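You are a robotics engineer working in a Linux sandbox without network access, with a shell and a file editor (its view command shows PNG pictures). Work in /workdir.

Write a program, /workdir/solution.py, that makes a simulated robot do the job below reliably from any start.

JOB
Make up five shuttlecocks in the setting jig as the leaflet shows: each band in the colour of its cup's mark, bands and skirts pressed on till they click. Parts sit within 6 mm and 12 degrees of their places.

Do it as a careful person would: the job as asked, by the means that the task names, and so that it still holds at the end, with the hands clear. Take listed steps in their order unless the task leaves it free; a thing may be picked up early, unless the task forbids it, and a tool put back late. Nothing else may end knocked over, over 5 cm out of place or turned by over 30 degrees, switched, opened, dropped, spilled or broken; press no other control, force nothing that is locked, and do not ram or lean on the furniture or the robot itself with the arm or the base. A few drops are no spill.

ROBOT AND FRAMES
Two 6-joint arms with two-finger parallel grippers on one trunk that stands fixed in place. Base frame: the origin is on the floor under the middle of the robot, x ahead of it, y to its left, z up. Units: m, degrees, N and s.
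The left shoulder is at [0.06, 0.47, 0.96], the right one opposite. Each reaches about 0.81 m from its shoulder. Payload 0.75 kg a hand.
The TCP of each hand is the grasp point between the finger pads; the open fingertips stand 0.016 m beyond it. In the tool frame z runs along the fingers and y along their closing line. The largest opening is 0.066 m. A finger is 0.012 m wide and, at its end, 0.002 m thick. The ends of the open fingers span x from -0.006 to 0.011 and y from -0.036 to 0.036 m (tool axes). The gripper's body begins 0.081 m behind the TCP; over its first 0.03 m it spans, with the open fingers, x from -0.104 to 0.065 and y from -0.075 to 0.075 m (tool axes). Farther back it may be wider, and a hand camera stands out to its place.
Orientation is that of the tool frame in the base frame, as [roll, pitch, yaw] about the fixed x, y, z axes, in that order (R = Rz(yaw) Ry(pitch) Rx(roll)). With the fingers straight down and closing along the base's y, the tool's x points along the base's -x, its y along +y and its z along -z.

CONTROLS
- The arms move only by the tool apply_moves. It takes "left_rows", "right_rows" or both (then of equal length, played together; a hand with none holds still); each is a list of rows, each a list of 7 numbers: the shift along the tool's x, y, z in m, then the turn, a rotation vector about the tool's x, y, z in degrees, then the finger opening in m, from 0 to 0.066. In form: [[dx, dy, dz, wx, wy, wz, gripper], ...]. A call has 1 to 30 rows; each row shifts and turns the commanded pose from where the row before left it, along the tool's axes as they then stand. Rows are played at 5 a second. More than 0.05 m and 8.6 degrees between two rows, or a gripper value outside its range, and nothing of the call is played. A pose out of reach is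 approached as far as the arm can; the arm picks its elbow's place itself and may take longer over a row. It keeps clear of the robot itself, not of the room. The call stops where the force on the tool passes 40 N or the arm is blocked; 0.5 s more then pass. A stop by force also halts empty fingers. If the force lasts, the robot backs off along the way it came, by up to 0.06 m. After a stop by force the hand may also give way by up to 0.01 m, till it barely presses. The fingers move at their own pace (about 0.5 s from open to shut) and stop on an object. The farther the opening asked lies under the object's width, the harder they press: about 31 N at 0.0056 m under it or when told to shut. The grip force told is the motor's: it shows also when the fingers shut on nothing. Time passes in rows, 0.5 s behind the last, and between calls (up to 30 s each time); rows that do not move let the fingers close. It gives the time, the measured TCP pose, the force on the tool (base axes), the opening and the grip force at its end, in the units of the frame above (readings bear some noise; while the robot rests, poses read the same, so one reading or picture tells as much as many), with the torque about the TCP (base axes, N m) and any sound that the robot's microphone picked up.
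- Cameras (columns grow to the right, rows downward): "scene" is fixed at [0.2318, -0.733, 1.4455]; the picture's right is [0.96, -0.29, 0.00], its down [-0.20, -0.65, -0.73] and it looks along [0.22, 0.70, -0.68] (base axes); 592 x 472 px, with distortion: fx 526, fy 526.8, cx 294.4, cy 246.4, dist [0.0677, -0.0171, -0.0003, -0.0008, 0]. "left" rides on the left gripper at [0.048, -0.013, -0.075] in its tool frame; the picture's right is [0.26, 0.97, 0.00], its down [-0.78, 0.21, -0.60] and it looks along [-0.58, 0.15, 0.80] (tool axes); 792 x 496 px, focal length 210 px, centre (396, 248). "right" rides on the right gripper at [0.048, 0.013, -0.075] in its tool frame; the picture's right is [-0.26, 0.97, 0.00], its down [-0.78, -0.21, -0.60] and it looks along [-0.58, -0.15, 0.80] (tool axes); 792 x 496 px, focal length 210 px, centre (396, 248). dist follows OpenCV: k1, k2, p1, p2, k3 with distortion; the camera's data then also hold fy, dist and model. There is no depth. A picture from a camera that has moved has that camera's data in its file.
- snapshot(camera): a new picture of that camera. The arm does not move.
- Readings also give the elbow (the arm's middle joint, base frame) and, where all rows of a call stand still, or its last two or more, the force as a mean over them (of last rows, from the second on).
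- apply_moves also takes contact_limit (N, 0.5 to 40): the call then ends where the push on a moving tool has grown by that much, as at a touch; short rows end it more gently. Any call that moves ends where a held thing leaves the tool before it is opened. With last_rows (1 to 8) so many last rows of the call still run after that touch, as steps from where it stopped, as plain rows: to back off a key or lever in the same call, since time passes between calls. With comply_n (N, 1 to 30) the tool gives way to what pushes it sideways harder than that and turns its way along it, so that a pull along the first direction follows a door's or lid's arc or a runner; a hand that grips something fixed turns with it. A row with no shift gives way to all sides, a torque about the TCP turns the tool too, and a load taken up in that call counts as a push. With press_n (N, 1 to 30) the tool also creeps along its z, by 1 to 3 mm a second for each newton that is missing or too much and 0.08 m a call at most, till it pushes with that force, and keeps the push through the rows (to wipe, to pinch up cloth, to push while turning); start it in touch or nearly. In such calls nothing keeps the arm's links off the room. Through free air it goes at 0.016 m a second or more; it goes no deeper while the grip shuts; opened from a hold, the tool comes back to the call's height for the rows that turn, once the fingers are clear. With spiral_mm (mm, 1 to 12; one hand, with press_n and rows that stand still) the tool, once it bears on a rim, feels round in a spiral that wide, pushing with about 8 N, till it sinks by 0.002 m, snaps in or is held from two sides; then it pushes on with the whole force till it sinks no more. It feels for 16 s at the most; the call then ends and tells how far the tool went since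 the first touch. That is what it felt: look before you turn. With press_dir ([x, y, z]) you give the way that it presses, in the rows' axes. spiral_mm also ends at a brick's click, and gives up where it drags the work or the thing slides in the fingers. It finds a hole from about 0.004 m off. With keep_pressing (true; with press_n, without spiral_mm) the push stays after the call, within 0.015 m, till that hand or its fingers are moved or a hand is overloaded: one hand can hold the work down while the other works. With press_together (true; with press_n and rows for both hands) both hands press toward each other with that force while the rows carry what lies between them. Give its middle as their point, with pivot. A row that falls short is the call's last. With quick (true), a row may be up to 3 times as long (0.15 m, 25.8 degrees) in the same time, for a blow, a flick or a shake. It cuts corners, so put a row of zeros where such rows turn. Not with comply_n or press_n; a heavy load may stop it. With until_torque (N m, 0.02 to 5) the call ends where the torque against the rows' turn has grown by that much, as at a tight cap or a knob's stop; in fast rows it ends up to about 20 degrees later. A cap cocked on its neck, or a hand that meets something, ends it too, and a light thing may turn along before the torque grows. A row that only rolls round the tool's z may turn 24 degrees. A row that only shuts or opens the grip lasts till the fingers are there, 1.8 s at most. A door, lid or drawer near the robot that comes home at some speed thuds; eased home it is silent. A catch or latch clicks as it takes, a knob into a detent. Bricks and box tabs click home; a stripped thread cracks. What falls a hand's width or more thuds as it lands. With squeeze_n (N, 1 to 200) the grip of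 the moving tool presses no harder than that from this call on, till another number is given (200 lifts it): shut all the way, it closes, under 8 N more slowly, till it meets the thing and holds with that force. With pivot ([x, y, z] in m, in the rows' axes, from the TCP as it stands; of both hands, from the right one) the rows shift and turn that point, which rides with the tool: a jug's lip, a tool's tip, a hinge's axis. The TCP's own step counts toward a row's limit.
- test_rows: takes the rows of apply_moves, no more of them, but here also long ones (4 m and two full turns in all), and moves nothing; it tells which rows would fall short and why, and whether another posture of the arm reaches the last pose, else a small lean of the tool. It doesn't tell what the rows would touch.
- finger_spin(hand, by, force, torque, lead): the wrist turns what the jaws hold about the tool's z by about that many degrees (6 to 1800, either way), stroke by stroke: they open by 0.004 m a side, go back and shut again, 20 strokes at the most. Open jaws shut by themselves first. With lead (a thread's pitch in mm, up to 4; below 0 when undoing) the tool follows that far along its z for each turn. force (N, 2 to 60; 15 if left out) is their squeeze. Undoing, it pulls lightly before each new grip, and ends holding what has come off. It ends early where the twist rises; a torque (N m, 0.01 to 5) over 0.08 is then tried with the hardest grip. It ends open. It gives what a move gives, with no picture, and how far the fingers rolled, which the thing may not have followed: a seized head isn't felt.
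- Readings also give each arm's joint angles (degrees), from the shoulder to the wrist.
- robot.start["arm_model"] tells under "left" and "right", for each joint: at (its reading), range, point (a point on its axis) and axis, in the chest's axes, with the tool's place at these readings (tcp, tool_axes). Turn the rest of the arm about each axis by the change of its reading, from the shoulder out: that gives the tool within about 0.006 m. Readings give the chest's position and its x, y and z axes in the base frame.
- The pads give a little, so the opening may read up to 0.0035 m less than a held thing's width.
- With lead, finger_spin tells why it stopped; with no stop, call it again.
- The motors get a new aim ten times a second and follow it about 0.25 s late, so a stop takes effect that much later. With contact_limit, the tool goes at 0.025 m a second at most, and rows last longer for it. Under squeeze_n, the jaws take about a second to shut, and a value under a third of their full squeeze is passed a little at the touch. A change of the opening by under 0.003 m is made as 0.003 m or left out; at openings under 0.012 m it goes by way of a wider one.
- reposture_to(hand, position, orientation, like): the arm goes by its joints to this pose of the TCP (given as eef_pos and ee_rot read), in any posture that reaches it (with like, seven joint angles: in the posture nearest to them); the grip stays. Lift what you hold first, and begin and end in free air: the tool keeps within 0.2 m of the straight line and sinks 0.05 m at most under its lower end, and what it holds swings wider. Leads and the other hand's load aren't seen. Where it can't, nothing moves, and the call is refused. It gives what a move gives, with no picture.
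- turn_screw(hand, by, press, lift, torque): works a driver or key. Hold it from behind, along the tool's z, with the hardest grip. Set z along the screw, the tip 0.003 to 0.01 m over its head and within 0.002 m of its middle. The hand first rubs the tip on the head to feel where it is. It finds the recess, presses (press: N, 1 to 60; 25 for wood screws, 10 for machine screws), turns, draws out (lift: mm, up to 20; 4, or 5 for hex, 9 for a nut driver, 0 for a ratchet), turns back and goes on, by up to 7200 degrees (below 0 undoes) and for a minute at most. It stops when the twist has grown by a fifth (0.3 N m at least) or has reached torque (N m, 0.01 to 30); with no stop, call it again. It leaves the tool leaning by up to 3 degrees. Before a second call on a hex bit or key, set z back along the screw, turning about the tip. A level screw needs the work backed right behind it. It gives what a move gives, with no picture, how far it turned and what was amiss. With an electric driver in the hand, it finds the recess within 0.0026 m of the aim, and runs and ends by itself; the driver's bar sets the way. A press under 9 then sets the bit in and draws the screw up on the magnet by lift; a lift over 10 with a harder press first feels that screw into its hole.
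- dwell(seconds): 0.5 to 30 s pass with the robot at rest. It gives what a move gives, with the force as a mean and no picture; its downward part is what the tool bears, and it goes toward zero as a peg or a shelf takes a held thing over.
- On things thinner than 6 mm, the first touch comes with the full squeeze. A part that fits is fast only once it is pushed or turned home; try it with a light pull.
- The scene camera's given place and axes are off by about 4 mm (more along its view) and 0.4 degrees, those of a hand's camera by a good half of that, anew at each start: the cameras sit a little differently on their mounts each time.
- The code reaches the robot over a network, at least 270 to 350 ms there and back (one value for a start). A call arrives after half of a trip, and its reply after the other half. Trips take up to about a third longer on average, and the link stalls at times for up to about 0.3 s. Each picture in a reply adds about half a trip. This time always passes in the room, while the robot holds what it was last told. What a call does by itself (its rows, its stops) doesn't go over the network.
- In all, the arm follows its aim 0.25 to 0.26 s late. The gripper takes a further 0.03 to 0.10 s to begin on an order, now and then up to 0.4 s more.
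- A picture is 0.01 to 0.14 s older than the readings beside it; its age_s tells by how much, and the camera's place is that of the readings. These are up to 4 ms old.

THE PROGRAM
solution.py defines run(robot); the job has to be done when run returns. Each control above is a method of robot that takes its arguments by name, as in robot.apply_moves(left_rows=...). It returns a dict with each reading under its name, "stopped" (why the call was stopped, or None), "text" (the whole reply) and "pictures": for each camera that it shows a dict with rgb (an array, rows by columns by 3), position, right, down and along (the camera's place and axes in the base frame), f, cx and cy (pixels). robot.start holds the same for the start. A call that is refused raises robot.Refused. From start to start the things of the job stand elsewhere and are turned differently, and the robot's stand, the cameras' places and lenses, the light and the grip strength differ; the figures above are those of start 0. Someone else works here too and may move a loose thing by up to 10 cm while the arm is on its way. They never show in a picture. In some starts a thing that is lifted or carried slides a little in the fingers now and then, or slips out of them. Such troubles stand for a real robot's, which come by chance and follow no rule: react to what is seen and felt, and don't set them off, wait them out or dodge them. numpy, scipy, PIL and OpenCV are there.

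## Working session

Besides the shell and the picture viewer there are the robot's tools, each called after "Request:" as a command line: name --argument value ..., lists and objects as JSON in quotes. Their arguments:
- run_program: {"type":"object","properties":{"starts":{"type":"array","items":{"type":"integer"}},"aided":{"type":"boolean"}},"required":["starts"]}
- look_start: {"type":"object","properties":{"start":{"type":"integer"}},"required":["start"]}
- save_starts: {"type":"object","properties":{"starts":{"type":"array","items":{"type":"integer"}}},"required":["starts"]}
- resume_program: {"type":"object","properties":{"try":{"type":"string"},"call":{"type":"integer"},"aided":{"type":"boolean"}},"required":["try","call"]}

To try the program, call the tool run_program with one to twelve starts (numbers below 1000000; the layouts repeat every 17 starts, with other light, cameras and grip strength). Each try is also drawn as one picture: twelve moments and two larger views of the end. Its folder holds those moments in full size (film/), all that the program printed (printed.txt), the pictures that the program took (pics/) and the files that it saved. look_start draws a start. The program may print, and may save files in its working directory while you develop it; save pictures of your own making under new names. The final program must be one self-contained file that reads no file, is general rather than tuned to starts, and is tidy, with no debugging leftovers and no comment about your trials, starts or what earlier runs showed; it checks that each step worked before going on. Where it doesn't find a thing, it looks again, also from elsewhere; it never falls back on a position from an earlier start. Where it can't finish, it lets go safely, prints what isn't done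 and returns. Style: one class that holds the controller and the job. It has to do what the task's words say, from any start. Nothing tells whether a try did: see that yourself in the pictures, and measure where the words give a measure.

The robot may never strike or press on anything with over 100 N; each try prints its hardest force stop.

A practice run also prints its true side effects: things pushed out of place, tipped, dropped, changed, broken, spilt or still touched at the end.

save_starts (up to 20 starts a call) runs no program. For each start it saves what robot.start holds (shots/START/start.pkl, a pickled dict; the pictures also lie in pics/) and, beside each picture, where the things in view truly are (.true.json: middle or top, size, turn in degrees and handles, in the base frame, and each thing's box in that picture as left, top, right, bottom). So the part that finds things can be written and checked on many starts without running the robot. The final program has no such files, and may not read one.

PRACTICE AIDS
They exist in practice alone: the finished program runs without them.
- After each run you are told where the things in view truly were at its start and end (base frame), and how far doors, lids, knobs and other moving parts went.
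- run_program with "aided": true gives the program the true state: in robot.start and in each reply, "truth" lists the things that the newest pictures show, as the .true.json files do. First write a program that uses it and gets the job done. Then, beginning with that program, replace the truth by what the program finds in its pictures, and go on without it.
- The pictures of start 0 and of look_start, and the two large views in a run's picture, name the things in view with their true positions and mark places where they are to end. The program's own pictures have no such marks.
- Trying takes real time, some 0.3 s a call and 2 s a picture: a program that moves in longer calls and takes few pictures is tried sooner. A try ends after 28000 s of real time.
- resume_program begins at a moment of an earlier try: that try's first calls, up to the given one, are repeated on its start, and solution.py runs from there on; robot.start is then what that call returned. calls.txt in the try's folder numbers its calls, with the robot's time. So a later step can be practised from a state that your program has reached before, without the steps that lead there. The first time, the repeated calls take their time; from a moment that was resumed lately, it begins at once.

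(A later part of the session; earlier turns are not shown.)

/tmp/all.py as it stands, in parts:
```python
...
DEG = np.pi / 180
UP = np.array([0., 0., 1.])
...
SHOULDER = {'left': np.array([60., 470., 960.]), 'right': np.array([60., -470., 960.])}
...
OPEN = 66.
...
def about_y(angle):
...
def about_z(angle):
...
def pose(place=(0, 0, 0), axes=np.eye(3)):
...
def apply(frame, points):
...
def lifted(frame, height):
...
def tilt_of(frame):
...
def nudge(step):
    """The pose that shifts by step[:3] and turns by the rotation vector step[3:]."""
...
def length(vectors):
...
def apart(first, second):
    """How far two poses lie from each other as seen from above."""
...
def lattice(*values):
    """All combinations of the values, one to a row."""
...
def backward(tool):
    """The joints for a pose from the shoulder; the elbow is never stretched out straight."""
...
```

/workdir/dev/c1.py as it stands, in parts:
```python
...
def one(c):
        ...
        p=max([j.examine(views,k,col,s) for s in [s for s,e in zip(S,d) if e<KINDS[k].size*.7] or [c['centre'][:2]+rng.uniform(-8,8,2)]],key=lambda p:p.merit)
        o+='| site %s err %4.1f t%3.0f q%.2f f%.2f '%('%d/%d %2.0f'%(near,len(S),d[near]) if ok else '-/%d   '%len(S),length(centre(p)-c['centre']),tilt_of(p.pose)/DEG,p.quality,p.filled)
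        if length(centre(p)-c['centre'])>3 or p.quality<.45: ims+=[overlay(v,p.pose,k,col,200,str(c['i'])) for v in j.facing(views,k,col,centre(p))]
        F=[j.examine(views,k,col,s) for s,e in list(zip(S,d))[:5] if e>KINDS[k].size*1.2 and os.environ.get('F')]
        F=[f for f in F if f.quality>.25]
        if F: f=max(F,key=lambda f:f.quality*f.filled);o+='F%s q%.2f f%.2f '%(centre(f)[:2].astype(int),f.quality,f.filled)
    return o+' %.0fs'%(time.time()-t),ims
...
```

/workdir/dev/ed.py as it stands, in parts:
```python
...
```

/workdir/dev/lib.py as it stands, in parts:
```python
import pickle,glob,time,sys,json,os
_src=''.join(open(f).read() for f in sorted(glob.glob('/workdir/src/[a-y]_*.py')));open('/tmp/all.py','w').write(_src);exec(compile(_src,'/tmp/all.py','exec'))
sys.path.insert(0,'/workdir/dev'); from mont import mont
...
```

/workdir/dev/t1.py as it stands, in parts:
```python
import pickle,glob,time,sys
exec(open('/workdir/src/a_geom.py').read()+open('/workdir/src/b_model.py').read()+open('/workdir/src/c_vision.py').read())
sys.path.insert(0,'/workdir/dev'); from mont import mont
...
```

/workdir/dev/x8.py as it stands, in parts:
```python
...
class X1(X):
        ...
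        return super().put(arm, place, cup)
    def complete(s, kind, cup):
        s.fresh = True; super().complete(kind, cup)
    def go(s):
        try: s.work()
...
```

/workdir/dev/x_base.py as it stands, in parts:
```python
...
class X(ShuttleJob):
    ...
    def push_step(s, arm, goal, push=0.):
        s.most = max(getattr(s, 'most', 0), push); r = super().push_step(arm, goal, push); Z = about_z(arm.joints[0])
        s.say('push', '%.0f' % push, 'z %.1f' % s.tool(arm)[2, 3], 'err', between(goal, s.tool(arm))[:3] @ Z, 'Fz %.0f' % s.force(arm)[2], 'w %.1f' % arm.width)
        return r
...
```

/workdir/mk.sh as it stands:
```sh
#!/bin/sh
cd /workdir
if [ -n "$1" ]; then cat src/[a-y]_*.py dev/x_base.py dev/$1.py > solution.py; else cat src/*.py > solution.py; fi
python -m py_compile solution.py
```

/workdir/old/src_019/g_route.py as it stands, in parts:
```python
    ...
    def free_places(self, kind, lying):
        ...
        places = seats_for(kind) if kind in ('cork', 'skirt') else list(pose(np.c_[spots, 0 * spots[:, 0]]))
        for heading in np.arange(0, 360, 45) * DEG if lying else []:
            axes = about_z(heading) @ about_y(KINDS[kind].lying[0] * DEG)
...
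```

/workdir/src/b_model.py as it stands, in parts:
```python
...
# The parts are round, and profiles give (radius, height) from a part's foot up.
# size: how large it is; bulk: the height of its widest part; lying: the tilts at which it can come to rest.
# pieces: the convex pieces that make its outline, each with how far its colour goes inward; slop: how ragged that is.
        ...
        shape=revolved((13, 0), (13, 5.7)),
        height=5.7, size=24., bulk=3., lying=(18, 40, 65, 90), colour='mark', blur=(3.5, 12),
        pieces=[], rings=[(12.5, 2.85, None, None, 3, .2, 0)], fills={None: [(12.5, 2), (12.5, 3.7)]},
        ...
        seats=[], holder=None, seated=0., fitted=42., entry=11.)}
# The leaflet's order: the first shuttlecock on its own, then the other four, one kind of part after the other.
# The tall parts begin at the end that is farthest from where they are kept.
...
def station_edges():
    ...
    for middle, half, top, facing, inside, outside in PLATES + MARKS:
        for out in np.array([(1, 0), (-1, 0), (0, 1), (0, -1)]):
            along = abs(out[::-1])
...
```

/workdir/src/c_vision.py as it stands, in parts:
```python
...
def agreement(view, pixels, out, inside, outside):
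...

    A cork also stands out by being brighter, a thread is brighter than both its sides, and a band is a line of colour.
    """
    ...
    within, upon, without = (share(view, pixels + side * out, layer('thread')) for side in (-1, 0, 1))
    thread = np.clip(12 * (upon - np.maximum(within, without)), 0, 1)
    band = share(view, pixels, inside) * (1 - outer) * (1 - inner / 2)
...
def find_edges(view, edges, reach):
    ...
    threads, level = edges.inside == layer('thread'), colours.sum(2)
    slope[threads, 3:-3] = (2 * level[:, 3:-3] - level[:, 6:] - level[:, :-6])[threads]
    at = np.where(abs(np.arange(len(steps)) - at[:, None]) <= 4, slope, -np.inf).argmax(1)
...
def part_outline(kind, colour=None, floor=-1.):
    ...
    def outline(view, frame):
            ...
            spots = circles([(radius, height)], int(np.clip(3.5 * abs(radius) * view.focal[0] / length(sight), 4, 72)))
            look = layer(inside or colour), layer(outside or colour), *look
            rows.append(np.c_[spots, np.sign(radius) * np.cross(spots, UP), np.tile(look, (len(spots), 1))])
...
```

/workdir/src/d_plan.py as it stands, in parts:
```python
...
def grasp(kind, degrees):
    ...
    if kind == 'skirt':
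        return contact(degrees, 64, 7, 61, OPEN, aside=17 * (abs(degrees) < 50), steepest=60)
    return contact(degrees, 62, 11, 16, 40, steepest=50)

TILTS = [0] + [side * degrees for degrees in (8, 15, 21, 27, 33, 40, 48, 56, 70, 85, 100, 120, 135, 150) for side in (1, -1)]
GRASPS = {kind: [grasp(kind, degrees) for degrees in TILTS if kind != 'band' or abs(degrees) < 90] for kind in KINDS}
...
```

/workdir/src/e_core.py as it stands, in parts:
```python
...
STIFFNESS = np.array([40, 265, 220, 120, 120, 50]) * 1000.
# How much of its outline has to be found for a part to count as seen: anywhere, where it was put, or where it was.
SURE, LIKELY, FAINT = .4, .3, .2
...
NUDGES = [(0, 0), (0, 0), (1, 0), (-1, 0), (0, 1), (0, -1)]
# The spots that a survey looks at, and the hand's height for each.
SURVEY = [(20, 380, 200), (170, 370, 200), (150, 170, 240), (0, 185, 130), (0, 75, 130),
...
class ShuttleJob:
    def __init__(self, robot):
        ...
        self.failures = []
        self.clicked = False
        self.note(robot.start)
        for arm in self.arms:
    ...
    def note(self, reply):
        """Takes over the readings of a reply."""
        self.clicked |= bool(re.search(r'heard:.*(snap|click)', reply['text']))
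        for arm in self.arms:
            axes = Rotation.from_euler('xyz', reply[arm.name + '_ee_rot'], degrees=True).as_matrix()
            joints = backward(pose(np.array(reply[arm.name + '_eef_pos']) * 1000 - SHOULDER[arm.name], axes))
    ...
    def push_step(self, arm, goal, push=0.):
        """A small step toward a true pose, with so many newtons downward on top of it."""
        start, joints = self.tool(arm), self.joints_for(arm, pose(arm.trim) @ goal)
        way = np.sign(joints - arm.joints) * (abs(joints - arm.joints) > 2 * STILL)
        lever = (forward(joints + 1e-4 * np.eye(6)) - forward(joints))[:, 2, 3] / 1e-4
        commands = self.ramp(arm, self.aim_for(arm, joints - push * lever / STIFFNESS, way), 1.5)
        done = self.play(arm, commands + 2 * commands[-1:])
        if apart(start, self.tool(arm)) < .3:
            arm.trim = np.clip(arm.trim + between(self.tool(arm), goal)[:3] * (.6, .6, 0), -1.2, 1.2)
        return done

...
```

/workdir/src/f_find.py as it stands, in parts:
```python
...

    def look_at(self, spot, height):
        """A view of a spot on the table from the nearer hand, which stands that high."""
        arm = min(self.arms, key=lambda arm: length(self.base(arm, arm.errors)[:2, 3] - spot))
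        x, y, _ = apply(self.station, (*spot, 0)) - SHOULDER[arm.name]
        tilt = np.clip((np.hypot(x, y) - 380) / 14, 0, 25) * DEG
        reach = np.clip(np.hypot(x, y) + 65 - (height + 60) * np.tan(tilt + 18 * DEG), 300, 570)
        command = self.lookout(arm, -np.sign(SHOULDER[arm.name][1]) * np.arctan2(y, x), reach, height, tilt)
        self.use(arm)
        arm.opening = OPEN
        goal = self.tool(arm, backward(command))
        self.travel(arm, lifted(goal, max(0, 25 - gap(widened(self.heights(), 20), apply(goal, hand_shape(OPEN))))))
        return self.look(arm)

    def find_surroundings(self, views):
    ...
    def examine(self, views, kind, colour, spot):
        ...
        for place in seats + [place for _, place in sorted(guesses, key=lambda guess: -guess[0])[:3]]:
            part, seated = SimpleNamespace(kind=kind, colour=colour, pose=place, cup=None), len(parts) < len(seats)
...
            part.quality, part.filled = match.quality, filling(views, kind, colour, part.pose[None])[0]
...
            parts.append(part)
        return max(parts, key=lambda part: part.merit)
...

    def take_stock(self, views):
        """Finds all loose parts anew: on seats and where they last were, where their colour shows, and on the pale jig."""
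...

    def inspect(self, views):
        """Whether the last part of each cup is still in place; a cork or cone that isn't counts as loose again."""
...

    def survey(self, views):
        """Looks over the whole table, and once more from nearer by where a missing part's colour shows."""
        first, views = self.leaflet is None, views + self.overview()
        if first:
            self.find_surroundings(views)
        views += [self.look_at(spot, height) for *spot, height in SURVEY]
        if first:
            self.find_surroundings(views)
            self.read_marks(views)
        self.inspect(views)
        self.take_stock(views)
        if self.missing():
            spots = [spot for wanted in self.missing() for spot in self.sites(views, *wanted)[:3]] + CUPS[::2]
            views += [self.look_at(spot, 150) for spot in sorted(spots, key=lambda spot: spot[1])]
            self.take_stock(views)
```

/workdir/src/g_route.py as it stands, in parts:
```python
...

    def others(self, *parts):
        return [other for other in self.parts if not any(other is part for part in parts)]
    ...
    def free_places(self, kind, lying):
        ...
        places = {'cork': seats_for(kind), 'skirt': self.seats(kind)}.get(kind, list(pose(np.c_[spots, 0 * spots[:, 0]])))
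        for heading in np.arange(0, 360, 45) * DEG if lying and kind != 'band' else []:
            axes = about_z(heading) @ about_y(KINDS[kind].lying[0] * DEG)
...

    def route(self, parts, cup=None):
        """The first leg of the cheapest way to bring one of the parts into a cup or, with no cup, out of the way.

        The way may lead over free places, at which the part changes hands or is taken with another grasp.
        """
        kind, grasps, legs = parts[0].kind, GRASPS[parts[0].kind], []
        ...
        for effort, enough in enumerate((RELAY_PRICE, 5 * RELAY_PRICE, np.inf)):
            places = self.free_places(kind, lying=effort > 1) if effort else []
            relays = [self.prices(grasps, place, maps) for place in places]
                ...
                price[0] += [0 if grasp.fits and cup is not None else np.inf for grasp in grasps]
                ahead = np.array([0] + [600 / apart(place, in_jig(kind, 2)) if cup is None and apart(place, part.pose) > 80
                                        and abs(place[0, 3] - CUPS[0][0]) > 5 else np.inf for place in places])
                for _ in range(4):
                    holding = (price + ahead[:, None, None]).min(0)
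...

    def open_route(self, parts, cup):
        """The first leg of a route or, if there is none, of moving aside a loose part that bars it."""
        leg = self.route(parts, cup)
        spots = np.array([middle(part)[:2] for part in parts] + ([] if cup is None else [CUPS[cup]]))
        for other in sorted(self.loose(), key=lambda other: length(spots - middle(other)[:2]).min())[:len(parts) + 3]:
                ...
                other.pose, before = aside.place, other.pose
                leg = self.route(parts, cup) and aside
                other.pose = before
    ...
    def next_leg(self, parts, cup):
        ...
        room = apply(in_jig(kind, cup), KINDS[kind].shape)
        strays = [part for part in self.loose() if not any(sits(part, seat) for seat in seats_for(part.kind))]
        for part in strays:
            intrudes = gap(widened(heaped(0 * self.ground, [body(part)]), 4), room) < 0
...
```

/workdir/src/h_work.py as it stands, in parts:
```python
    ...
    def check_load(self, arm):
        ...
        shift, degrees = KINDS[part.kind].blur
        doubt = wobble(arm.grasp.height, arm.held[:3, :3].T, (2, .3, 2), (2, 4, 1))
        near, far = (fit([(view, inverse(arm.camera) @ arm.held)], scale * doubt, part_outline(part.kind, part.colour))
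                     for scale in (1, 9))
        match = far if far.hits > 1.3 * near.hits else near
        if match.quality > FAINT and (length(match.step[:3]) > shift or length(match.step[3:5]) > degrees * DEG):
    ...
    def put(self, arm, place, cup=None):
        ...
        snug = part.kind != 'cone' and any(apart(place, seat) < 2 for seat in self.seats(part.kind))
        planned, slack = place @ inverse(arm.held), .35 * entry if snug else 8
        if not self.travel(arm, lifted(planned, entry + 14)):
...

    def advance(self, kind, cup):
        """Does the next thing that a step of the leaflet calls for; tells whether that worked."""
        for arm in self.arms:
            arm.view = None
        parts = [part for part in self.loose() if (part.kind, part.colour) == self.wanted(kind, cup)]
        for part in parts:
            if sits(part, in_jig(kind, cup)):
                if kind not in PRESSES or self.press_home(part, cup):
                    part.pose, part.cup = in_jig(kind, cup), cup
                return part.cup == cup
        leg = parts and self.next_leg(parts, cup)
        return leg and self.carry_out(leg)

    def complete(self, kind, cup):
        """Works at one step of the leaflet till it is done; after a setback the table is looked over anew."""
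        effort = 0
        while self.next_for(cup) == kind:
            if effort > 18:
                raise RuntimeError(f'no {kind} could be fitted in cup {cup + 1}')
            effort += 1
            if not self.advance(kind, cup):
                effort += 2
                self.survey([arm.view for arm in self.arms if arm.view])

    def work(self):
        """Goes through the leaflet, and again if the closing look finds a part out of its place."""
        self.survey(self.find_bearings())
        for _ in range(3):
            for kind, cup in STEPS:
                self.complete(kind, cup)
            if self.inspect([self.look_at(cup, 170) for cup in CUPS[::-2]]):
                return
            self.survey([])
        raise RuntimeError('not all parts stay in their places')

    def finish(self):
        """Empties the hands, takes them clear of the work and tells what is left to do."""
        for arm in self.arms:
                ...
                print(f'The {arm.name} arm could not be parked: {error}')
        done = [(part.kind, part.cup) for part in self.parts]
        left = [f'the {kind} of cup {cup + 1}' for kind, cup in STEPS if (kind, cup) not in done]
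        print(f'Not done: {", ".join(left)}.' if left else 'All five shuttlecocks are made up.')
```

```bash
cd /workdir/dev && export OMP_NUM_THREADS=1 && cat > e1.py <<'E'
from ed import sub
S='/workdir/src/';F=S+'f_find.py';H=S+'h_work.py';G=S+'g_route.py'
sub(F,"""            part, seated = SimpleNamespace(kind=kind, colour=colour, pose=place, cup=None), len(parts) < len(seats)
            match = self.refine(views, part, *((2, 3) if seated else (model.size / 8, 13)))
            part.quality, part.filled = match.quality, filling(views, kind, colour, part.pose[None])[0]
            part.merit = match.quality * match.hits * (1 + part.filled) ** 3 * (1.3 if seated else 1)
""","""            part = SimpleNamespace(kind=kind, colour=colour, pose=place, cup=None)
            match = self.refine(views, part, *((2, 3) if len(parts) < len(seats) else (model.size / 8, 13)))
            filled = 0 if kind == 'band' else filling(views, kind, colour, part.pose[None])[0]
            seated = any(sits(part, seat) for seat in seats)
            part.sureness = match.quality + min(filled, .15) + (.05 if seated else -.05)
            part.merit = match.quality * match.hits * (1 + filled) ** 3 * (1.4 if seated else 1)
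""")
a=open(F).read()
i,k=a.index('    def take_stock('),a.index('    def inspect(')
a=a[:i]+'''    def take_stock(self, views, former):
        """Finds these parts anew, and any missing: on seats and where they were, where their colour shows, and on the jig."""
        self.parts = self.others(*former)
        for stage in ('known', 'colour', 'colour', 'jig'):
            for kind, colour in reversed(self.missing()):
                if stage == 'known':
                    spots = [seat[:2, 3] for seat in self.seats(kind)]
                    spots += [middle(part)[:2] for part in former if (part.kind, part.colour) == (kind, colour)]
                elif stage == 'colour':
                    spots = self.sites(views, kind, colour)
                else:
                    spots = lattice(*(np.linspace(low + 8, high - 8, int((high - low) / KINDS[kind].size) + 1)
                                      for low, high in zip(JIG[0, :2], JIG[-1, :2])))
                found = [self.examine(views, kind, colour, spot) for spot in np.unique(np.round(spots), axis=0)
                         if self.vacant(kind, spot)]
                for part in sorted(found, key=lambda part: -part.sureness):
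                    if part.sureness > SURE and self.vacant(kind, middle(part)) and self.missing()[kind, colour]:
                        self.parts.append(part)

    def vacant(self, kind, spot):
        """Whether no part of a kind is known to be at a point, or over a spot on the table."""
        return all(length(middle(part)[:len(spot)] - spot) > .5 * KINDS[kind].size for part in self.parts if part.kind == kind)

'''+a[k:]
i=a.index('    def survey(')
a=a[:i]+'''    def survey(self, views):
        """Looks over the whole table, then closely at each stray part and wherever a missing one may be."""
        first, views = self.leaflet is None, views + self.overview()
        if first:
            self.find_surroundings(views)
        views += [self.look_at(spot, height) for *spot, height in SURVEY]
        if first:
            self.find_surroundings(views)
            self.read_marks(views)
        self.inspect(views)
        self.take_stock(views, self.loose())
        strays = [part for part in self.strays() if part.kind != 'cone' or tilt_of(part.pose) > 0]
        spots = [middle(part)[:2] for part in strays] + [spot for wanted in self.missing() for spot in self.sites(views, *wanted)[:2]]
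        spots += [np.mean(pair, 0) for pair in zip(CUPS, CUPS[1:]) if self.missing()]
        for spot in sorted(spots, key=lambda spot: spot[1]):
            views += self.study(spot)
        self.take_stock(views, strays)
'''
a=a.replace('''        arm = min(self.arms, key=lambda arm: length(self.base(arm, arm.errors)[:2, 3] - spot))
        x, y, _ = apply(self.station, (*spot, 0)) - SHOULDER[arm.name]
        tilt''','''        arm, (x, y, _) = self.nearer_arm(spot)
        tilt''').replace('''        self.use(arm)
        arm.opening = OPEN
        goal = self.tool(arm, backward(command))
        self.travel(arm, lifted(goal, max(0, 25 - gap(widened(self.heights(), 20), apply(goal, hand_shape(OPEN))))))
        return self.look(arm)
''','''        return self.look_from(arm, self.cleared(self.tool(arm, backward(command))))

    def study(self, spot):
        """Close views of a spot from three sides, as far as the nearer hand can get there."""
        arm, (x, y, _) = self.nearer_arm(spot)
        lean, spin, back = lattice((-15, 0, 15, 30, 45), np.arange(-120, 121, 20), (0, 60, 120)).T
        tools = (pose((*spot, 15), about_z(np.arctan2(y, x)) @ about_y(-lean * DEG) @ about_z(spin * DEG))
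                 @ pose(np.c_[-40 - back / 2, 0 * back, 90 + back], about_y(np.pi)))
        tools = self.cleared(lifted(tools, np.maximum(105 - tools[:, 2, 3], 0)))
        price = strain(self.joints_for(arm, tools)) + (lean / 25) ** 2 + back / 20
        chosen = {(price + ((spin - side) / 25) ** 2).argmin(): side for side in (-100, 0, 100)}
        return [self.look_from(arm, tools[number]) for number in chosen if np.isfinite(price[number])]
''').replace('''    def look_at(''','''    def nearer_arm(self, spot):
        """The arm that is nearer to a spot on the table, and the way from its shoulder to that spot."""
        ways = [(arm, apply(self.station, (*spot, 0)) - SHOULDER[arm.name]) for arm in self.arms]
        return min(ways, key=lambda way: length(way[1]))

    def cleared(self, tools):
        """Lifts poses of the open hand till it is well clear of all things."""
        return lifted(tools, np.maximum(25 - gap(widened(self.heights(), 20), apply(tools, hand_shape(OPEN))), 0))

    def look_from(self, arm, tool):
        self.use(arm)
        arm.opening = OPEN
        self.travel(arm, tool)
        return self.look(arm)

    def look_at(''')
open(F,'w').write(a)
sub(G,'''    def others(self''','''    def strays(self):
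        """The loose parts that aren't on their trays' seats."""
        return [part for part in self.loose() if not any(sits(part, seat) for seat in seats_for(part.kind))]

    def others(self''')
sub(G,"""        strays = [part for part in self.loose() if not any(sits(part, seat) for seat in seats_for(part.kind))]
        for part in strays:""","        for part in self.strays():")
sub(S+'c_vision.py',"""            look = layer(inside or colour)""","""            if inside == 'thread':
                below, above = (length((spots + (eye - spots) * (level - height) / max(sight[2], 1))[:, :2]) < within
                                for within, level in VANES)
                spots = spots[below == above]
            look = layer(inside or colour)""")
sub(S+'b_model.py',"# The leaflet's order","# A skirt's vanes, which hide its threads, reach from the first of these circles to the second.\nVANES = ((21, 38), (34, 66))\n# The leaflet's order")
sub('c1.py',"q%.2f f%.2f '%('%d/%d","s%.2f '%('%d/%d");sub('c1.py',"DEG,p.quality,p.filled)","DEG,p.sureness)");sub('c1.py',"p.quality<.45","p.sureness<.45")
sub('c1.py',"f.quality>.25","f.sureness>.25");sub('c1.py',"f.quality*f.filled);o+='F%s q%.2f f%.2f '%(centre(f)[:2].astype(int),f.quality,f.filled)","f.sureness);o+='F%s s%.2f '%(centre(f)[:2].astype(int),f.sureness)")
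E
python e1.py; cat > h4.py <<'E'
from lib import *
# in-hand skirt fits: old step vs new step
for run in sys.argv[1:]:
    o=[]
    for l in looks(run):
        if l.get('load') and l['load']['kind']=='skirt':
            v=getview(l);h=l['held'];d=wobble(64,h[:3,:3].T,(2,.3,2),(2,4,1))
            n,f=(fit([(v,inverse(l['camera'])@h)],s*d,part_outline('skirt')) for s in (1,9))
            m=f if f.hits>1.3*n.hits else n
            if length(n.step[:3]-f.step[:3])>1.5 or m.quality<.3: o.append('%d g%.0f %s %d/%d vs %s %d/%d'%(l['n'],180-tilt_of(h)/DEG,n.step[:3].round(1),n.hits,n.shown,f.step[:3].round(1),f.hits,f.shown))
    print(run,*o,sep='\n  ')
E
python h4.py 024_start105 024_start109 024_start103 024_start115 | tr -s ' '
```

```text
024_start105
 604 g48 [ 9.8 -2.1 -0.3] 40/173 vs [16.1 -1.7 -3.7] 46/189
 775 g33 [-3.7 -0.8 0.5] 73/181 vs [16.4 6. -5.9] 54/238
024_start109
 699 g21 [-0.3 1.2 1.2] 121/230 vs [-2.3 0.8 1.5] 70/183
 730 g48 [ 6.4 -2.5 -1.4] 66/180 vs [ 8.7 -2.8 -1.8] 74/178
 741 g45 [ 5. -0.8 -1.6] 70/178 vs [14.5 -2.2 -4.3] 69/194
 971 g8 [ 0.1 -0.2 1.3] 110/243 vs [ 0.3 0.1 -0.5] 113/214
024_start103
 677 g13 [-1.9 1.6 2.9] 76/214 vs [21.8 7. -4.2] 57/244
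 709 g16 [2.3 1.8 0.3] 80/212 vs [0.1 3.2 1.3] 83/218
 875 g7 [-0.2 -0.8 0.6] 108/231 vs [ 0.1 -0.4 -1.4] 122/232
024_start115
 563 g33 [0.2 0.2 1.1] 59/187 vs [ 3.9 -2.4 -2. ] 52/192
```

```bash
cd /workdir/dev && export OMP_NUM_THREADS=1 && cat > h5.py <<'E'
from lib import *
# foot error of in-hand skirt fits taken after a successful insertion
D=[]
for run in sorted(os.path.basename(r) for r in glob.glob('/workdir/runs/024*')):
    L=[l for l in looks(run) if l['kind']=='look']
    for l,nx in zip(L,L[1:]):
        if l.get('load') and l['load']['kind']=='skirt' and not nx.get('load') and 'put' in nx['tag']:
            T=l['pose']@inverse(l['camera']);f=(T@l['held'])[:3,3];c=np.array(CUPS)[length(CUPS-f[:2]).argmin()]
            if length(c-f[:2])<5 and 180-tilt_of(l['held'])/DEG<42 and (run[-3:],l['n']) not in [('105',615),('109',741)]: D.append((l,getview(l),T,np.r_[c,27]))
def ev(name,shifts=(2,.3,2),turns=(2,4,1),show=False):
    rng=np.random.default_rng(0);E=[];ims=[]
    for l,v,T,c in D:
        for k in range(3):
            h=l['held'];h=pose(T[:3,:3].T@(c-(T@h)[:3,3]))@h
            h=h@pose(64*UP)@nudge(rng.normal(size=6)*(.6,.6,1.5,.7*DEG,1*DEG,0))@pose(-64*UP)
            m=fit([(v,inverse(l['camera'])@h)],wobble(64,h[:3,:3].T,shifts,turns),part_outline('skirt'))
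            P=T@h@nudge(m.step);E.append([*((P[:3,3]-c)@(T@h)[:3,:3]),m.quality,*((T@h)[:3,3]-c)])
        if length(np.array(E[-1][:2]))>1.3: ims.append(overlay(v,P,'skirt',None,300,'%s %d %s'%(l['run'][-3:],l['n'],np.round(E[-1][:3],1))))
    E=np.array(E);r=length(E[:,:2]);print(name,len(D),'mean',E[:,:4].mean(0),'sd',E[:,:3].std(0),'lateral pct',np.percentile(r,[50,90,97]),'prior',np.percentile(length(E[:,4:6]),[50,90]))
    if show: mont(ims[:8],'/workdir/pics/a.png',4)
if __name__=='__main__':
    ev('base',show=True);ev('tight',(1,.3,2),(1.2,2,1))
E
python h5.py; cat > e1.py <<'E'
from ed import sub
C='/workdir/src/c_vision.py'
sub(C,"12 * (upon - np.maximum(within, without))","12 * np.maximum(upon - np.maximum(within, without), np.minimum(within, without) - upon)")
sub(C,"= (2 * level[:, 3:-3] -","= abs(2 * level[:, 3:-3] -")
sub(C,"a thread is brighter than both its sides, and a band is a line of colour","a thread differs from both its sides, and a band is a line of colour")
E
python e1.py; python h5.py
```

```text
base 49 mean [-0.39 -0.15 -0.15  0.47] sd [0.74 0.61 0.8 ] lateral pct [0.83 1.4  1.8 ] prior [1.25 2.39]
tight 49 mean [-0.38 -0.17 -0.14  0.47] sd [0.72 0.55 0.78] lateral pct [0.82 1.37 1.94] prior [1.25 2.39]
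base 49 mean [-0.26 -0.1  -0.31  0.46] sd [2.11 0.77 1.03] lateral pct [0.83 1.58 2.58] prior [1.25 2.39]
tight 49 mean [-0.44 -0.16 -0.14  0.46] sd [0.61 0.56 0.86] lateral pct [0.84 1.38 1.86] prior [1.25 2.39]
```

View /workdir/pics/a.png

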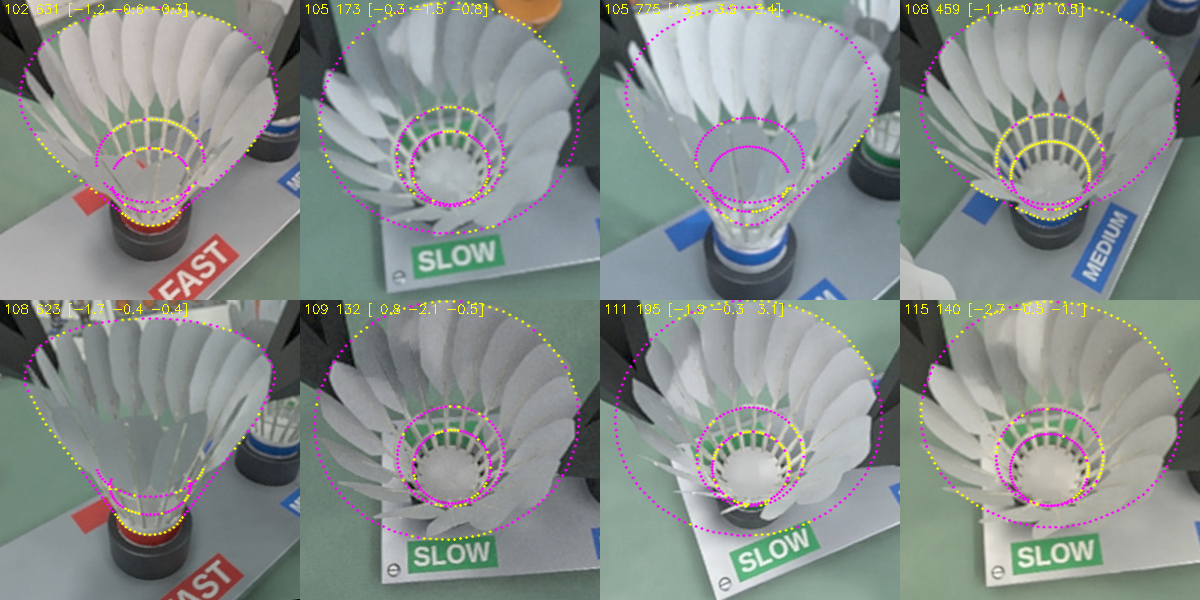

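```bash
cd /workdir/dev && export OMP_NUM_THREADS=1 && cat > e1.py <<'E'
from ed import sub
S='/workdir/src/';F=S+'f_find.py';H=S+'h_work.py';G=S+'g_route.py';C=S+'c_vision.py';E=S+'e_core.py';D=S+'d_plan.py';B=S+'b_model.py'
sub(C,"12 * np.maximum(upon - np.maximum(within, without), np.minimum(within, without) - upon)","12 * (upon - np.maximum(within, without))")
sub(C,"= abs(2 * level[:, 3:-3] -","= (2 * level[:, 3:-3] -")
sub(C,"a thread differs from both its sides, and a band is a line of colour","a thread is brighter than both its sides, and a band is a line of colour")
sub(B,"(34, 66))","(31, 66))")
sub(D,"steepest=60)","steepest=45)")
sub(D,"48, 56, 70, 85,","48, 56, 63, 72, 85,")
sub(E,"(1, 0), (-1, 0), (0, 1), (0, -1)]","(1.4, 0), (-1.4, 0), (0, 1.4), (0, -1.4)]")
sub(E,"""        self.clicked = False
""","""        self.refusals = Counter()
        self.clicked = self.popped = False
""")
sub(E,"""reply['text']))
        for arm""","""reply['text']))
        self.popped |= bool(re.search(r'heard:.*pop', reply['text']))
        for arm""")
sub(E,'''with so many newtons downward on top of it."""
        start, joints = self.tool(arm), self.joints_for(arm, pose(arm.trim) @ goal)
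        way = np.sign(joints - arm.joints) * (abs(joints - arm.joints) > 2 * STILL)
''','''with so many newtons downward on top of it.

        In a hard push shoulder and elbow both lean downward: set against each other, they would read as a great force.
        """
        start, joints = self.tool(arm), self.joints_for(arm, pose(arm.trim * (push < HARD)) @ goal)
        way = np.sign(joints - arm.joints) * (abs(joints - arm.joints) > 2 * STILL)
        if push >= HARD:
            way[1:3] = 1, .5
''')
sub(E,"# How much of its outline","HARD = 9\n# How much of its outline")
sub(H,"(2, .3, 2), (2, 4, 1))","(1, .3, 2), (1.2, 2, 1))")
sub(H,"""for scale in (1, 9))
        match = far if far.hits > 1.3 * near.hits else near""","""for scale in (1, 25))
        match = far if far.hits > 1.3 * near.hits and far.quality > LIKELY else near""")
sub(H,".35 * entry if snug else 8","3.3 if part.kind == 'skirt' else .35 * entry")
sub(H,"planned, slack = place @ inverse(arm.held), 3.3 if part.kind == 'skirt' else .35 * entry","planned, slack = place @ inverse(arm.held), 8 if not snug else 2.1 if part.kind == 'band' else 3.4")
a=open(H).read()
i,k=a.index('    def advance('),a.index('    def finish(')
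a=a[:i]+'''    def advance(self, kind, cup):
        """Does the next thing that a step of the leaflet calls for; tells whether it worked, or None if there is none."""
        for arm in self.arms:
            arm.view = None
        parts = [part for part in self.loose() if (part.kind, part.colour) == self.wanted(kind, cup)]
        part = next((part for part in parts if sits(part, in_jig(kind, cup))), None)
        if part and kind == 'band' and self.refusals[cup] >= 2:
            leg, self.refusals[cup] = self.route([part], over=True), 0
        elif part:
            if kind not in PRESSES or self.press_home(part, cup):
                part.pose, part.cup = in_jig(kind, cup), cup
            self.refusals[cup] += part.cup is None
            return part.cup == cup
        else:
            leg = parts and self.next_leg(parts, cup)
        return self.carry_out(leg) if leg else None

    def unfinished(self):
        done = [(part.kind, part.cup) for part in self.parts]
        return [step for step in STEPS if step not in done]

    def work(self):
        """Always works at the leaflet's first open step; after a setback the table is looked over anew."""
        self.survey(self.find_bearings())
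        effort = Counter()
        while self.unfinished():
            kind, cup = step = self.unfinished()[0]
            if effort[step] > PATIENCE:
                raise RuntimeError(f'no {kind} could be fitted in cup {cup + 1}')
            worked = self.advance(kind, cup)
            effort[step] += 10 if worked is None else 1 if worked else 3
            if worked and not self.unfinished():
                worked = self.inspect([self.look_at(spot, 170) for spot in CUPS[::-2]])
            if not worked:
                self.survey([arm.view for arm in self.arms if arm.view])

'''+a[k:]
a=a.replace('''        done = [(part.kind, part.cup) for part in self.parts]
        left = [f'the {kind} of cup {cup + 1}' for kind, cup in STEPS if (kind, cup) not in done]
''','''        left = [f'the {kind} of cup {cup + 1}' for kind, cup in self.unfinished()]
        left += ['a band or skirt that was heard to pop off again'] * self.popped
''')
open(H,'w').write(a)
sub(E,"# The spots that a survey","# The effort after which a step is given up: a move counts 1, a setback 3, and finding no way 10.\nPATIENCE = 45\n# The spots that a survey")
sub(G,'''    def route(self, parts, cup=None):
        """The first leg of the cheapest way to bring one of the parts into a cup or, with no cup, out of the way.

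        The way may lead over free places, at which the part changes hands or is taken with another grasp.
''','''    def route(self, parts, cup=None, over=False):
        """The first leg of the cheapest way to bring one of the parts into a cup or, with no cup, out of the way.

        The way may lead over free places, at which the part changes hands or is taken with another grasp.
        A band that is to be turned over is stood on its edge, leaning so that it falls onto its other side.
''')
sub(G,"lying=effort > 1) if","lying=over if kind == 'band' else effort > 1) if")
sub(G,"if lying and kind != 'band' else","if lying else")
sub(G,"""                ahead = np.array([0] + [600 / apart(place, in_jig(kind, 2)) if cup is None and apart(place, part.pose) > 80
                                        and abs(place[0, 3] - CUPS[0][0]) > 5 else np.inf for place in places])
""","""                ends = [cup is None and apart(place, part.pose) > 80 and abs(place[0, 3] - CUPS[0][0]) > 5
                        and (place[2, 2] < 0 or not over) for place in places]
                ahead = np.array([0] + [600 / apart(place, in_jig(kind, 2)) if end else np.inf for place, end in zip(places, ends)])
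""")
sub(B,"lying=(18, 40, 65, 90)","lying=(106, 18, 40, 90)")
sub(B,"lying: the tilts at which it can come to rest.","lying: the tilts at which it is laid down, and may come to rest.")
sub('x_base.py',"'Fz %.0f' % s.force(arm)[2]","'F', s.force(arm).round()")
sub('x8.py',"""    def complete(s, kind, cup):
        s.fresh = True; super().complete(kind, cup)
""","""    def advance(s, *step):
        if step != getattr(s, 'step', None): s.fresh = True
        s.step = step; return super().advance(*step)
""")
E
python e1.py; cat p1.py; cat > p2.py <<'E'
from lib import *
for run in ('024_start103','024_start105','024_start102'):
    j=job_log(run,40);j.parts=[p for p in j.parts if tilt_of(p.pose)==0]
    for k in KINDS: p=j.loose(k)[0] if k!='band' else j.loose(k)[-1];p.pose=in_jig(k,0);p.cup=0
    for c in range(1,5): p=j.loose('cork')[0];p.pose=in_jig('cork',c);p.cup=c
    b=j.loose('band')[0]
    for c in range(1,5):
        b.pose=in_jig('band',c);t=time.time();l=j.route([b],over=True)
        print(run,c,l and (l.arm.name,round(180-tilt_of(l.grasp.held)/DEG),brief(l.place),round(l.price,1),(j.joints_for(l.arm,l.tool)/DEG).round(),(j.joints_for(l.arm,l.place@inverse(l.grasp.held))/DEG).round()),'%.0fs'%(time.time()-t))
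E
python p2.py
```

```text
"offline planner: p1.py N..."
from lib import *
def job_for(n):
    j=fake_job();j.failures=[];j.station=pose(origin(n));j.marks=['green','blue','red','blue','green']
    j.arms=[SimpleNamespace(name=k,load=None,errors=np.zeros(30)) for k in SHOULDER]
    j.find_surroundings([scene(n)]);j.ground[abs(GROUND[...,1])>480]=np.minimum(j.ground[abs(GROUND[...,1])>480],60)
    d=json.load(open(glob.glob(f'/workdir/shots/{n}/pics/*scene*.true.json')[0]));d=d if isinstance(d,list) else d['things']
    P=lambda k,T,c=None:SimpleNamespace(kind=k,colour=c,pose=T,cup=None)
    j.parts=[P(k,T) for k in('cork','skirt') for T in seats_for(k)]+[P('band',T,c) for T,c in zip(seats_for('band'),'blue green green blue red'.split())]
    j.parts+=[P('cone',pose(c*(1,1,0))) for nm,c,t in truth_parts(d,n) if 'cone' in nm]
    return j
def simulate(j,most=40):
    out=[]
    for k,c in STEPS:
      for _ in range(8):
        if j.next_for(c)!=k: break
        parts=[p for p in j.loose() if (p.kind,p.colour)==j.wanted(k,c)];sit=[p for p in parts if sits(p,in_jig(k,c))]
        if sit:
            if k=='skirt': out.append('press:%.1f'%j.prices(PRESSES[k],in_jig(k,c),with_margins(j.heights(sit[0],*(o for o in j.parts if o.cup==c))),RESERVE)[0].min())
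            sit[0].cup=c;continue
        leg=j.next_leg(parts,c)
        if not leg: return out+['STUCK']
        out.append('%s%s%s/%.0f:%.0f'%(leg.arm.name[0].upper(),leg.part.kind[:3],leg.cup if leg.cup is not None else '(%d,%d)'%tuple(leg.place[:2,3].round()),180-tilt_of(leg.grasp.held)/DEG,leg.price))
        leg.part.pose=leg.place
    return out
if __name__=='__main__':
    for n in sys.argv[1:]:
        t=time.time();j=job_log(*(lambda r,c:(r,int(c)))(*n.split(':'))) if ':' in n else job_for(int(n));out=simulate(j);print(n,len(out),'left',len(j.loose()),'%.0fs'%(time.time()-t),' '.join(out))
024_start103 1 ('right', 63, '[  55.  -402.    13.4]/106', np.float64(18.1), array([ 65.,  74.,  52., -87.,  48., 115.]), array([ 16.,  58.,  78., -21.,  86., -18.])) 1s
024_start103 2 ('right', 63, '[  55.  -402.    13.4]/106', np.float64(17.3), array([  29.,   74.,   51.,   71.,   69., -116.]), array([ 16.,  58.,  78., -21.,  86., -18.])) 1s
024_start103 3 ('right', 63, '[  55.  -402.    13.4]/106', np.float64(17.2), array([  21.,   75.,   49.,   61.,   85., -122.]), array([ 16.,  58.,  78., -21.,  86., -18.])) 1s
024_start103 4 ('right', 63, '[  55.  -402.    13.4]/106', np.float64(17.3), array([  14.,   77.,   43.,   51.,  100., -128.]), array([ 16.,  58.,  78., -21.,  86., -18.])) 1s
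024_start105 1 ('left', 63, '[ 59.  227.   13.4]/106', np.float64(20.3), array([ -52.,   76.,   46.,   71.,   72., -118.]), array([-45.,  55.,  86.,  60.,  53.,  51.])) 3s
024_start105 2 ('left', 63, '[ 59.  227.   13.4]/106', np.float64(20.9), array([ -55.,   74.,   50.,   81.,   55., -114.]), array([-45.,  55.,  86.,  60.,  53.,  51.])) 3s
024_start105 3 ('right', 63, '[  55.  -398.    13.4]/106', np.float64(18.5), array([ 55.,  77.,  46., -79.,  47., 111.]), array([ 1., 68., 56., 31., 86., 38.])) 1s
024_start105 4 ('right', 63, '[  55.  -398.    13.4]/106', np.float64(18.3), array([ 53.,  77.,  44., -70.,  65., 116.]), array([ 1., 68., 56., 31., 86., 38.])) 1s
024_start102 1 ('left', 63, '[ 59.  202.   13.4]/106', np.float64(20.2), array([ -57.,   71.,   57.,   73.,   67., -125.]), array([-54.,  58.,  78.,  49.,  63.,  47.])) 2s
024_start102 2 None 3s
024_start102 3 None 3s
024_start102 4 ('right', 63, '[ 220.  -307.1   13.4]/106', np.float64(19.5), array([  16.,   72.,   55.,   66.,   75., -123.]), array([ 1., 70., 51., 48., 66., 69.])) 1s
```

```bash
cd /workdir/dev && cat > e1.py <<'E'
from ed import sub
S='/workdir/src/';G=S+'g_route.py';H=S+'h_work.py'
sub(G,"def open_route(self, parts, cup):","def open_route(self, parts, cup=None, over=False):")
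sub(G,"leg = self.route(parts, cup)\n","leg = self.route(parts, cup, over)\n")
sub(G,"self.route(parts, cup) and aside","self.route(parts, cup, over) and aside")
sub(H,"self.route([part], over=True)","self.open_route([part], over=True)")
E
python e1.py; cat > x10.py <<'E'
class X1(X):
    def go(s):
        try:
            s.survey(s.find_bearings())
            band = [p for p in s.loose('band') if p.colour == 'red']
            s.carry_out(s.open_route(band, over=True))
            s.find_bearings = lambda: []
            s.unfinished = lambda: [st for st in X.unfinished(s) if st in (('cork', 2), ('band', 2), ('skirt', 2))]
            s.work()
        finally: s.finish()
def run(robot): X1(robot).main()
E
cd .. && ./mk.sh x10
```

```text
(no output)
```

Request:
run_program --starts '[119,120,122,125]' --aided true

```text
start 119: the program ran to its end; ended at 1208 s after 396 calls; force stops 0; side effects: none; picture: runs/028_start119/film.png
truly, at the start (base frame, m): blank cork middle [0.385, 0.216, 0.757], turned -90.0 degrees; setting cone middle [0.596, -0.178, 0.775], turned 155.0 degrees; blank cork middle [0.385, 0.168, 0.757], turned -90.0 degrees; setting cone middle [0.568, -0.29, 0.775], turned -10.0 degrees; blank cork middle [0.385, 0.12, 0.757], turned -90.0 degrees; setting cone middle [0.45, -0.42, 0.775], turned -102.0 degrees; blank cork middle [0.385, 0.072, 0.757], turned -90.0 degrees; setting cone middle [0.446, -0.029, 0.775], turned -48.0 degrees; blank cork middle [0.385, 0.024, 0.757], turned -90.0 degrees; setting cone middle [0.497, -0.321, 0.775], turned -50.0 degrees; green speed band middle [0.385, -0.17, 0.759], turned 90.0 degrees; glued skirt middle [0.478, 0.265, 0.76], turned 47.0 degrees; blue speed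 band middle [0.385, -0.074, 0.759], turned 90.0 degrees; glued skirt middle [0.54, 0.308, 0.781], turned 90.0 degrees; red speed band middle [0.385, -0.266, 0.759], turned 90.0 degrees; glued skirt middle [0.405, 0.392, 0.781], turned 90.0 degrees
truly, at the end (base frame, m): blank cork middle [0.385, 0.216, 0.757], turned -90.0 degrees; setting cone middle [0.614, -0.132, 0.775], turned 159.0 degrees; blank cork middle [0.385, 0.168, 0.757], turned -90.0 degrees; setting cone middle [0.568, -0.29, 0.775], turned -10.0 degrees; blank cork middle [0.385, 0.12, 0.757], turned -90.0 degrees; setting cone middle [0.45, -0.42, 0.775], turned -102.0 degrees; setting cone middle [0.446, -0.029, 0.775], turned -48.0 degrees; blank cork middle [0.385, 0.024, 0.757], turned -90.0 degrees; setting cone middle [0.497, -0.321, 0.775], turned -50.0 degrees; green speed band middle [0.385, -0.17, 0.759], turned 90.0 degrees; glued skirt middle [0.514, 0.021, 0.799], turned -56.0 degrees; blue speed band middle [0.385, -0.074, 0.759], turned 90.0 degrees; glued skirt middle [0.45, 0.308, 0.781], turned 96.0 degrees; red speed band middle [0.515, 0.02, 0.768], turned 151.0 degrees; glued skirt middle [0.405, 0.392, 0.781], turned 90.0 degrees; blue speed band middle [0.385, -0.218, 0.759], turned 90.0 degrees
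All five shuttlecocks are made up.
calls 396 clock 1207.8 cpu 228 real 1352 MB 488

start 120: the program ran to its end; ended at 1313 s after 467 calls; force stops 2, the hardest at 45 N; side effects: none; picture: runs/028_start120/film.png
truly, at the start (base frame, m): blank cork middle [0.335, 0.166, 0.757], turned -90.0 degrees; setting cone middle [0.591, -0.209, 0.775], turned -96.0 degrees; blank cork middle [0.335, 0.118, 0.757], turned -90.0 degrees; setting cone middle [0.392, -0.291, 0.775], turned -61.0 degrees; blank cork middle [0.335, 0.07, 0.757], turned -90.0 degrees; setting cone middle [0.562, -0.405, 0.775], turned 138.0 degrees; blank cork middle [0.335, 0.022, 0.757], turned -90.0 degrees; setting cone middle [0.585, -0.108, 0.775], turned 31.0 degrees; blank cork middle [0.335, -0.026, 0.757], turned -90.0 degrees; setting cone middle [0.622, -0.308, 0.775], turned -14.0 degrees; green speed band middle [0.335, -0.22, 0.759], turned 90.0 degrees; glued skirt middle [0.4, 0.258, 0.781], turned 90.0 degrees; blue speed band middle [0.335, -0.124, 0.759], turned 90.0 degrees; glued skirt middle [0.49, 0.258, 0.781], turned 90.0 degrees; red speed band middle [0.335, -0.316, 0.759], turned 90.0 degrees; glued skirt middle [0.355, 0.342, 0.781], turned 90.0 degrees
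truly, at the end (base frame, m): blank cork middle [0.335, 0.166, 0.757], turned -90.0 degrees; setting cone middle [0.591, -0.209, 0.775], turned -96.0 degrees; blank cork middle [0.335, 0.118, 0.757], turned -90.0 degrees; setting cone middle [0.392, -0.291, 0.775], turned -61.0 degrees; blank cork middle [0.335, 0.07, 0.757], turned -90.0 degrees; setting cone middle [0.562, -0.405, 0.775], turned 138.0 degrees; setting cone middle [0.585, -0.108, 0.775], turned 31.0 degrees; blank cork middle [0.335, -0.026, 0.757], turned -90.0 degrees; setting cone middle [0.622, -0.308, 0.775], turned -14.0 degrees; green speed band middle [0.335, -0.22, 0.759], turned 90.0 degrees; glued skirt middle [0.4, 0.258, 0.781], turned 90.0 degrees; blue speed band middle [0.335, -0.124, 0.759], turned 90.0 degrees; glued skirt middle [0.49, 0.258, 0.781], turned 90.0 degrees; red speed band middle [0.465, -0.03, 0.768], turned 15.0 degrees; glued skirt middle [0.355, 0.342, 0.781], turned 90.0 degrees; blue speed band middle [0.335, -0.268, 0.759], turned 90.0 degrees
All five shuttlecocks are made up.
calls 467 clock 1312.8 cpu 160 real 1507 MB 354

start 122: the program ran to its end; ended at 2740 s after 920 calls; force stops 5, the hardest at 42 N; side effects: none; picture: runs/028_start122/film.png
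truly, at the start (base frame, m): blank cork middle [0.435, 0.266, 0.757], turned -90.0 degrees; setting cone middle [0.669, 0.177, 0.775], turned 62.0 degrees; blank cork middle [0.435, 0.218, 0.757], turned -90.0 degrees; setting cone middle [0.377, -0.277, 0.775], turned 101.0 degrees; blank cork middle [0.435, 0.17, 0.757], turned -90.0 degrees; setting cone middle [0.663, -0.051, 0.775], turned 115.0 degrees; blank cork middle [0.435, 0.122, 0.757], turned -90.0 degrees; setting cone middle [0.692, -0.275, 0.775], turned 158.0 degrees; blank cork middle [0.435, 0.074, 0.757], turned -90.0 degrees; setting cone middle [0.45, -0.323, 0.775], turned -146.0 degrees; green speed band middle [0.435, -0.12, 0.759], turned 90.0 degrees; glued skirt middle [0.5, 0.358, 0.781], turned 90.0 degrees; blue speed band middle [0.435, -0.024, 0.759], turned 90.0 degrees; glued skirt middle [0.59, 0.358, 0.781], turned 90.0 degrees; red speed band middle [0.435, -0.216, 0.759], turned 90.0 degrees; glued skirt middle [0.455, 0.442, 0.781], turned 90.0 degrees
truly, at the end (base frame, m): blank cork middle [0.435, 0.266, 0.757], turned -90.0 degrees; setting cone middle [0.669, 0.177, 0.775], turned 62.0 degrees; blank cork middle [0.435, 0.218, 0.757], turned -90.0 degrees; setting cone middle [0.377, -0.277, 0.775], turned 101.0 degrees; blank cork middle [0.435, 0.17, 0.757], turned -90.0 degrees; setting cone middle [0.658, -0.331, 0.775], turned 44.0 degrees; blank cork middle [0.435, 0.122, 0.757], turned -90.0 degrees; setting cone middle [0.692, -0.275, 0.775], turned 158.0 degrees; setting cone middle [0.45, -0.323, 0.775], turned -146.0 degrees; green speed band middle [0.435, -0.12, 0.759], turned 90.0 degrees; glued skirt middle [0.5, 0.358, 0.781], turned 90.0 degrees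; blue speed band middle [0.435, -0.024, 0.759], turned 90.0 degrees; glued skirt middle [0.59, 0.358, 0.781], turned 90.0 degrees; red speed band middle [0.565, 0.07, 0.768], turned -75.0 degrees; glued skirt middle [0.455, 0.442, 0.781], turned 90.0 degrees; blue speed band middle [0.435, -0.168, 0.759], turned 90.0 degrees
All five shuttlecocks are made up.
calls 920 clock 2739.4 cpu 382 real 2770 MB 499

start 125: the program ran to its end; ended at 113 s after 38 calls; force stops 0; side effects: none; picture: runs/028_start125/film.png
truly, at the start (base frame, m): blank cork middle [0.335, 0.116, 0.757], turned -90.0 degrees; setting cone middle [0.281, -0.227, 0.775], turned -133.0 degrees; blank cork middle [0.335, 0.068, 0.757], turned -90.0 degrees; setting cone middle [0.552, -0.266, 0.775], turned -66.0 degrees; blank cork middle [0.335, 0.02, 0.757], turned -90.0 degrees; setting cone middle [0.42, -0.323, 0.775], turned -157.0 degrees; blank cork middle [0.335, -0.028, 0.757], turned -90.0 degrees; setting cone middle [0.57, -0.087, 0.775], turned 148.0 degrees; blank cork middle [0.335, -0.076, 0.757], turned -90.0 degrees; setting cone middle [0.331, -0.504, 0.775], turned 104.0 degrees; green speed band middle [0.335, -0.27, 0.759], turned 90.0 degrees; glued skirt middle [0.4, 0.208, 0.781], turned 90.0 degrees; blue speed band middle [0.335, -0.174, 0.759], turned 90.0 degrees; glued skirt middle [0.49, 0.208, 0.781], turned 90.0 degrees; red speed band middle [0.335, -0.366, 0.759], turned 90.0 degrees; glued skirt middle [0.355, 0.292, 0.781], turned 90.0 degrees
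truly, at the end (base frame, m): blank cork middle [0.335, 0.116, 0.757], turned -90.0 degrees; setting cone middle [0.281, -0.227, 0.775], turned -133.0 degrees; blank cork middle [0.335, 0.068, 0.757], turned -90.0 degrees; setting cone middle [0.552, -0.266, 0.775], turned -66.0 degrees; blank cork middle [0.335, 0.02, 0.757], turned -90.0 degrees; setting cone middle [0.42, -0.323, 0.775], turned -157.0 degrees; blank cork middle [0.335, -0.028, 0.757], turned -90.0 degrees; setting cone middle [0.57, -0.087, 0.775], turned 148.0 degrees; blank cork middle [0.335, -0.076, 0.757], turned -90.0 degrees; setting cone middle [0.331, -0.504, 0.775], turned 104.0 degrees; green speed band middle [0.335, -0.27, 0.759], turned 90.0 degrees; glued skirt middle [0.4, 0.208, 0.781], turned 90.0 degrees; blue speed band middle [0.335, -0.174, 0.759], turned 90.0 degrees; glued skirt middle [0.49, 0.208, 0.781], turned 90.0 degrees; red speed band middle [0.335, -0.366, 0.759], turned 90.0 degrees; glued skirt middle [0.355, 0.292, 0.781], turned 90.0 degrees
Not done: the cork of cup 1, the band of cup 1, the skirt of cup 1, the cone of cup 1, the cork of cup 2, the cork of cup 3, the cork of cup 4, the cork of cup 5, the band of cup 2, the band of cup 3, the band of cup 4, the band of cup 5, the skirt of cup 5, the skirt of cup 4, the skirt of cup 3, the skirt of cup 2, the cone of cup 2, the cone of cup 3, the cone of cup 4, the cone of cup 5.
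AttributeError("'NoneType' object has no attribute 'arm'")
calls 38 clock 113.2 cpu 50 real 166 MB 355
```

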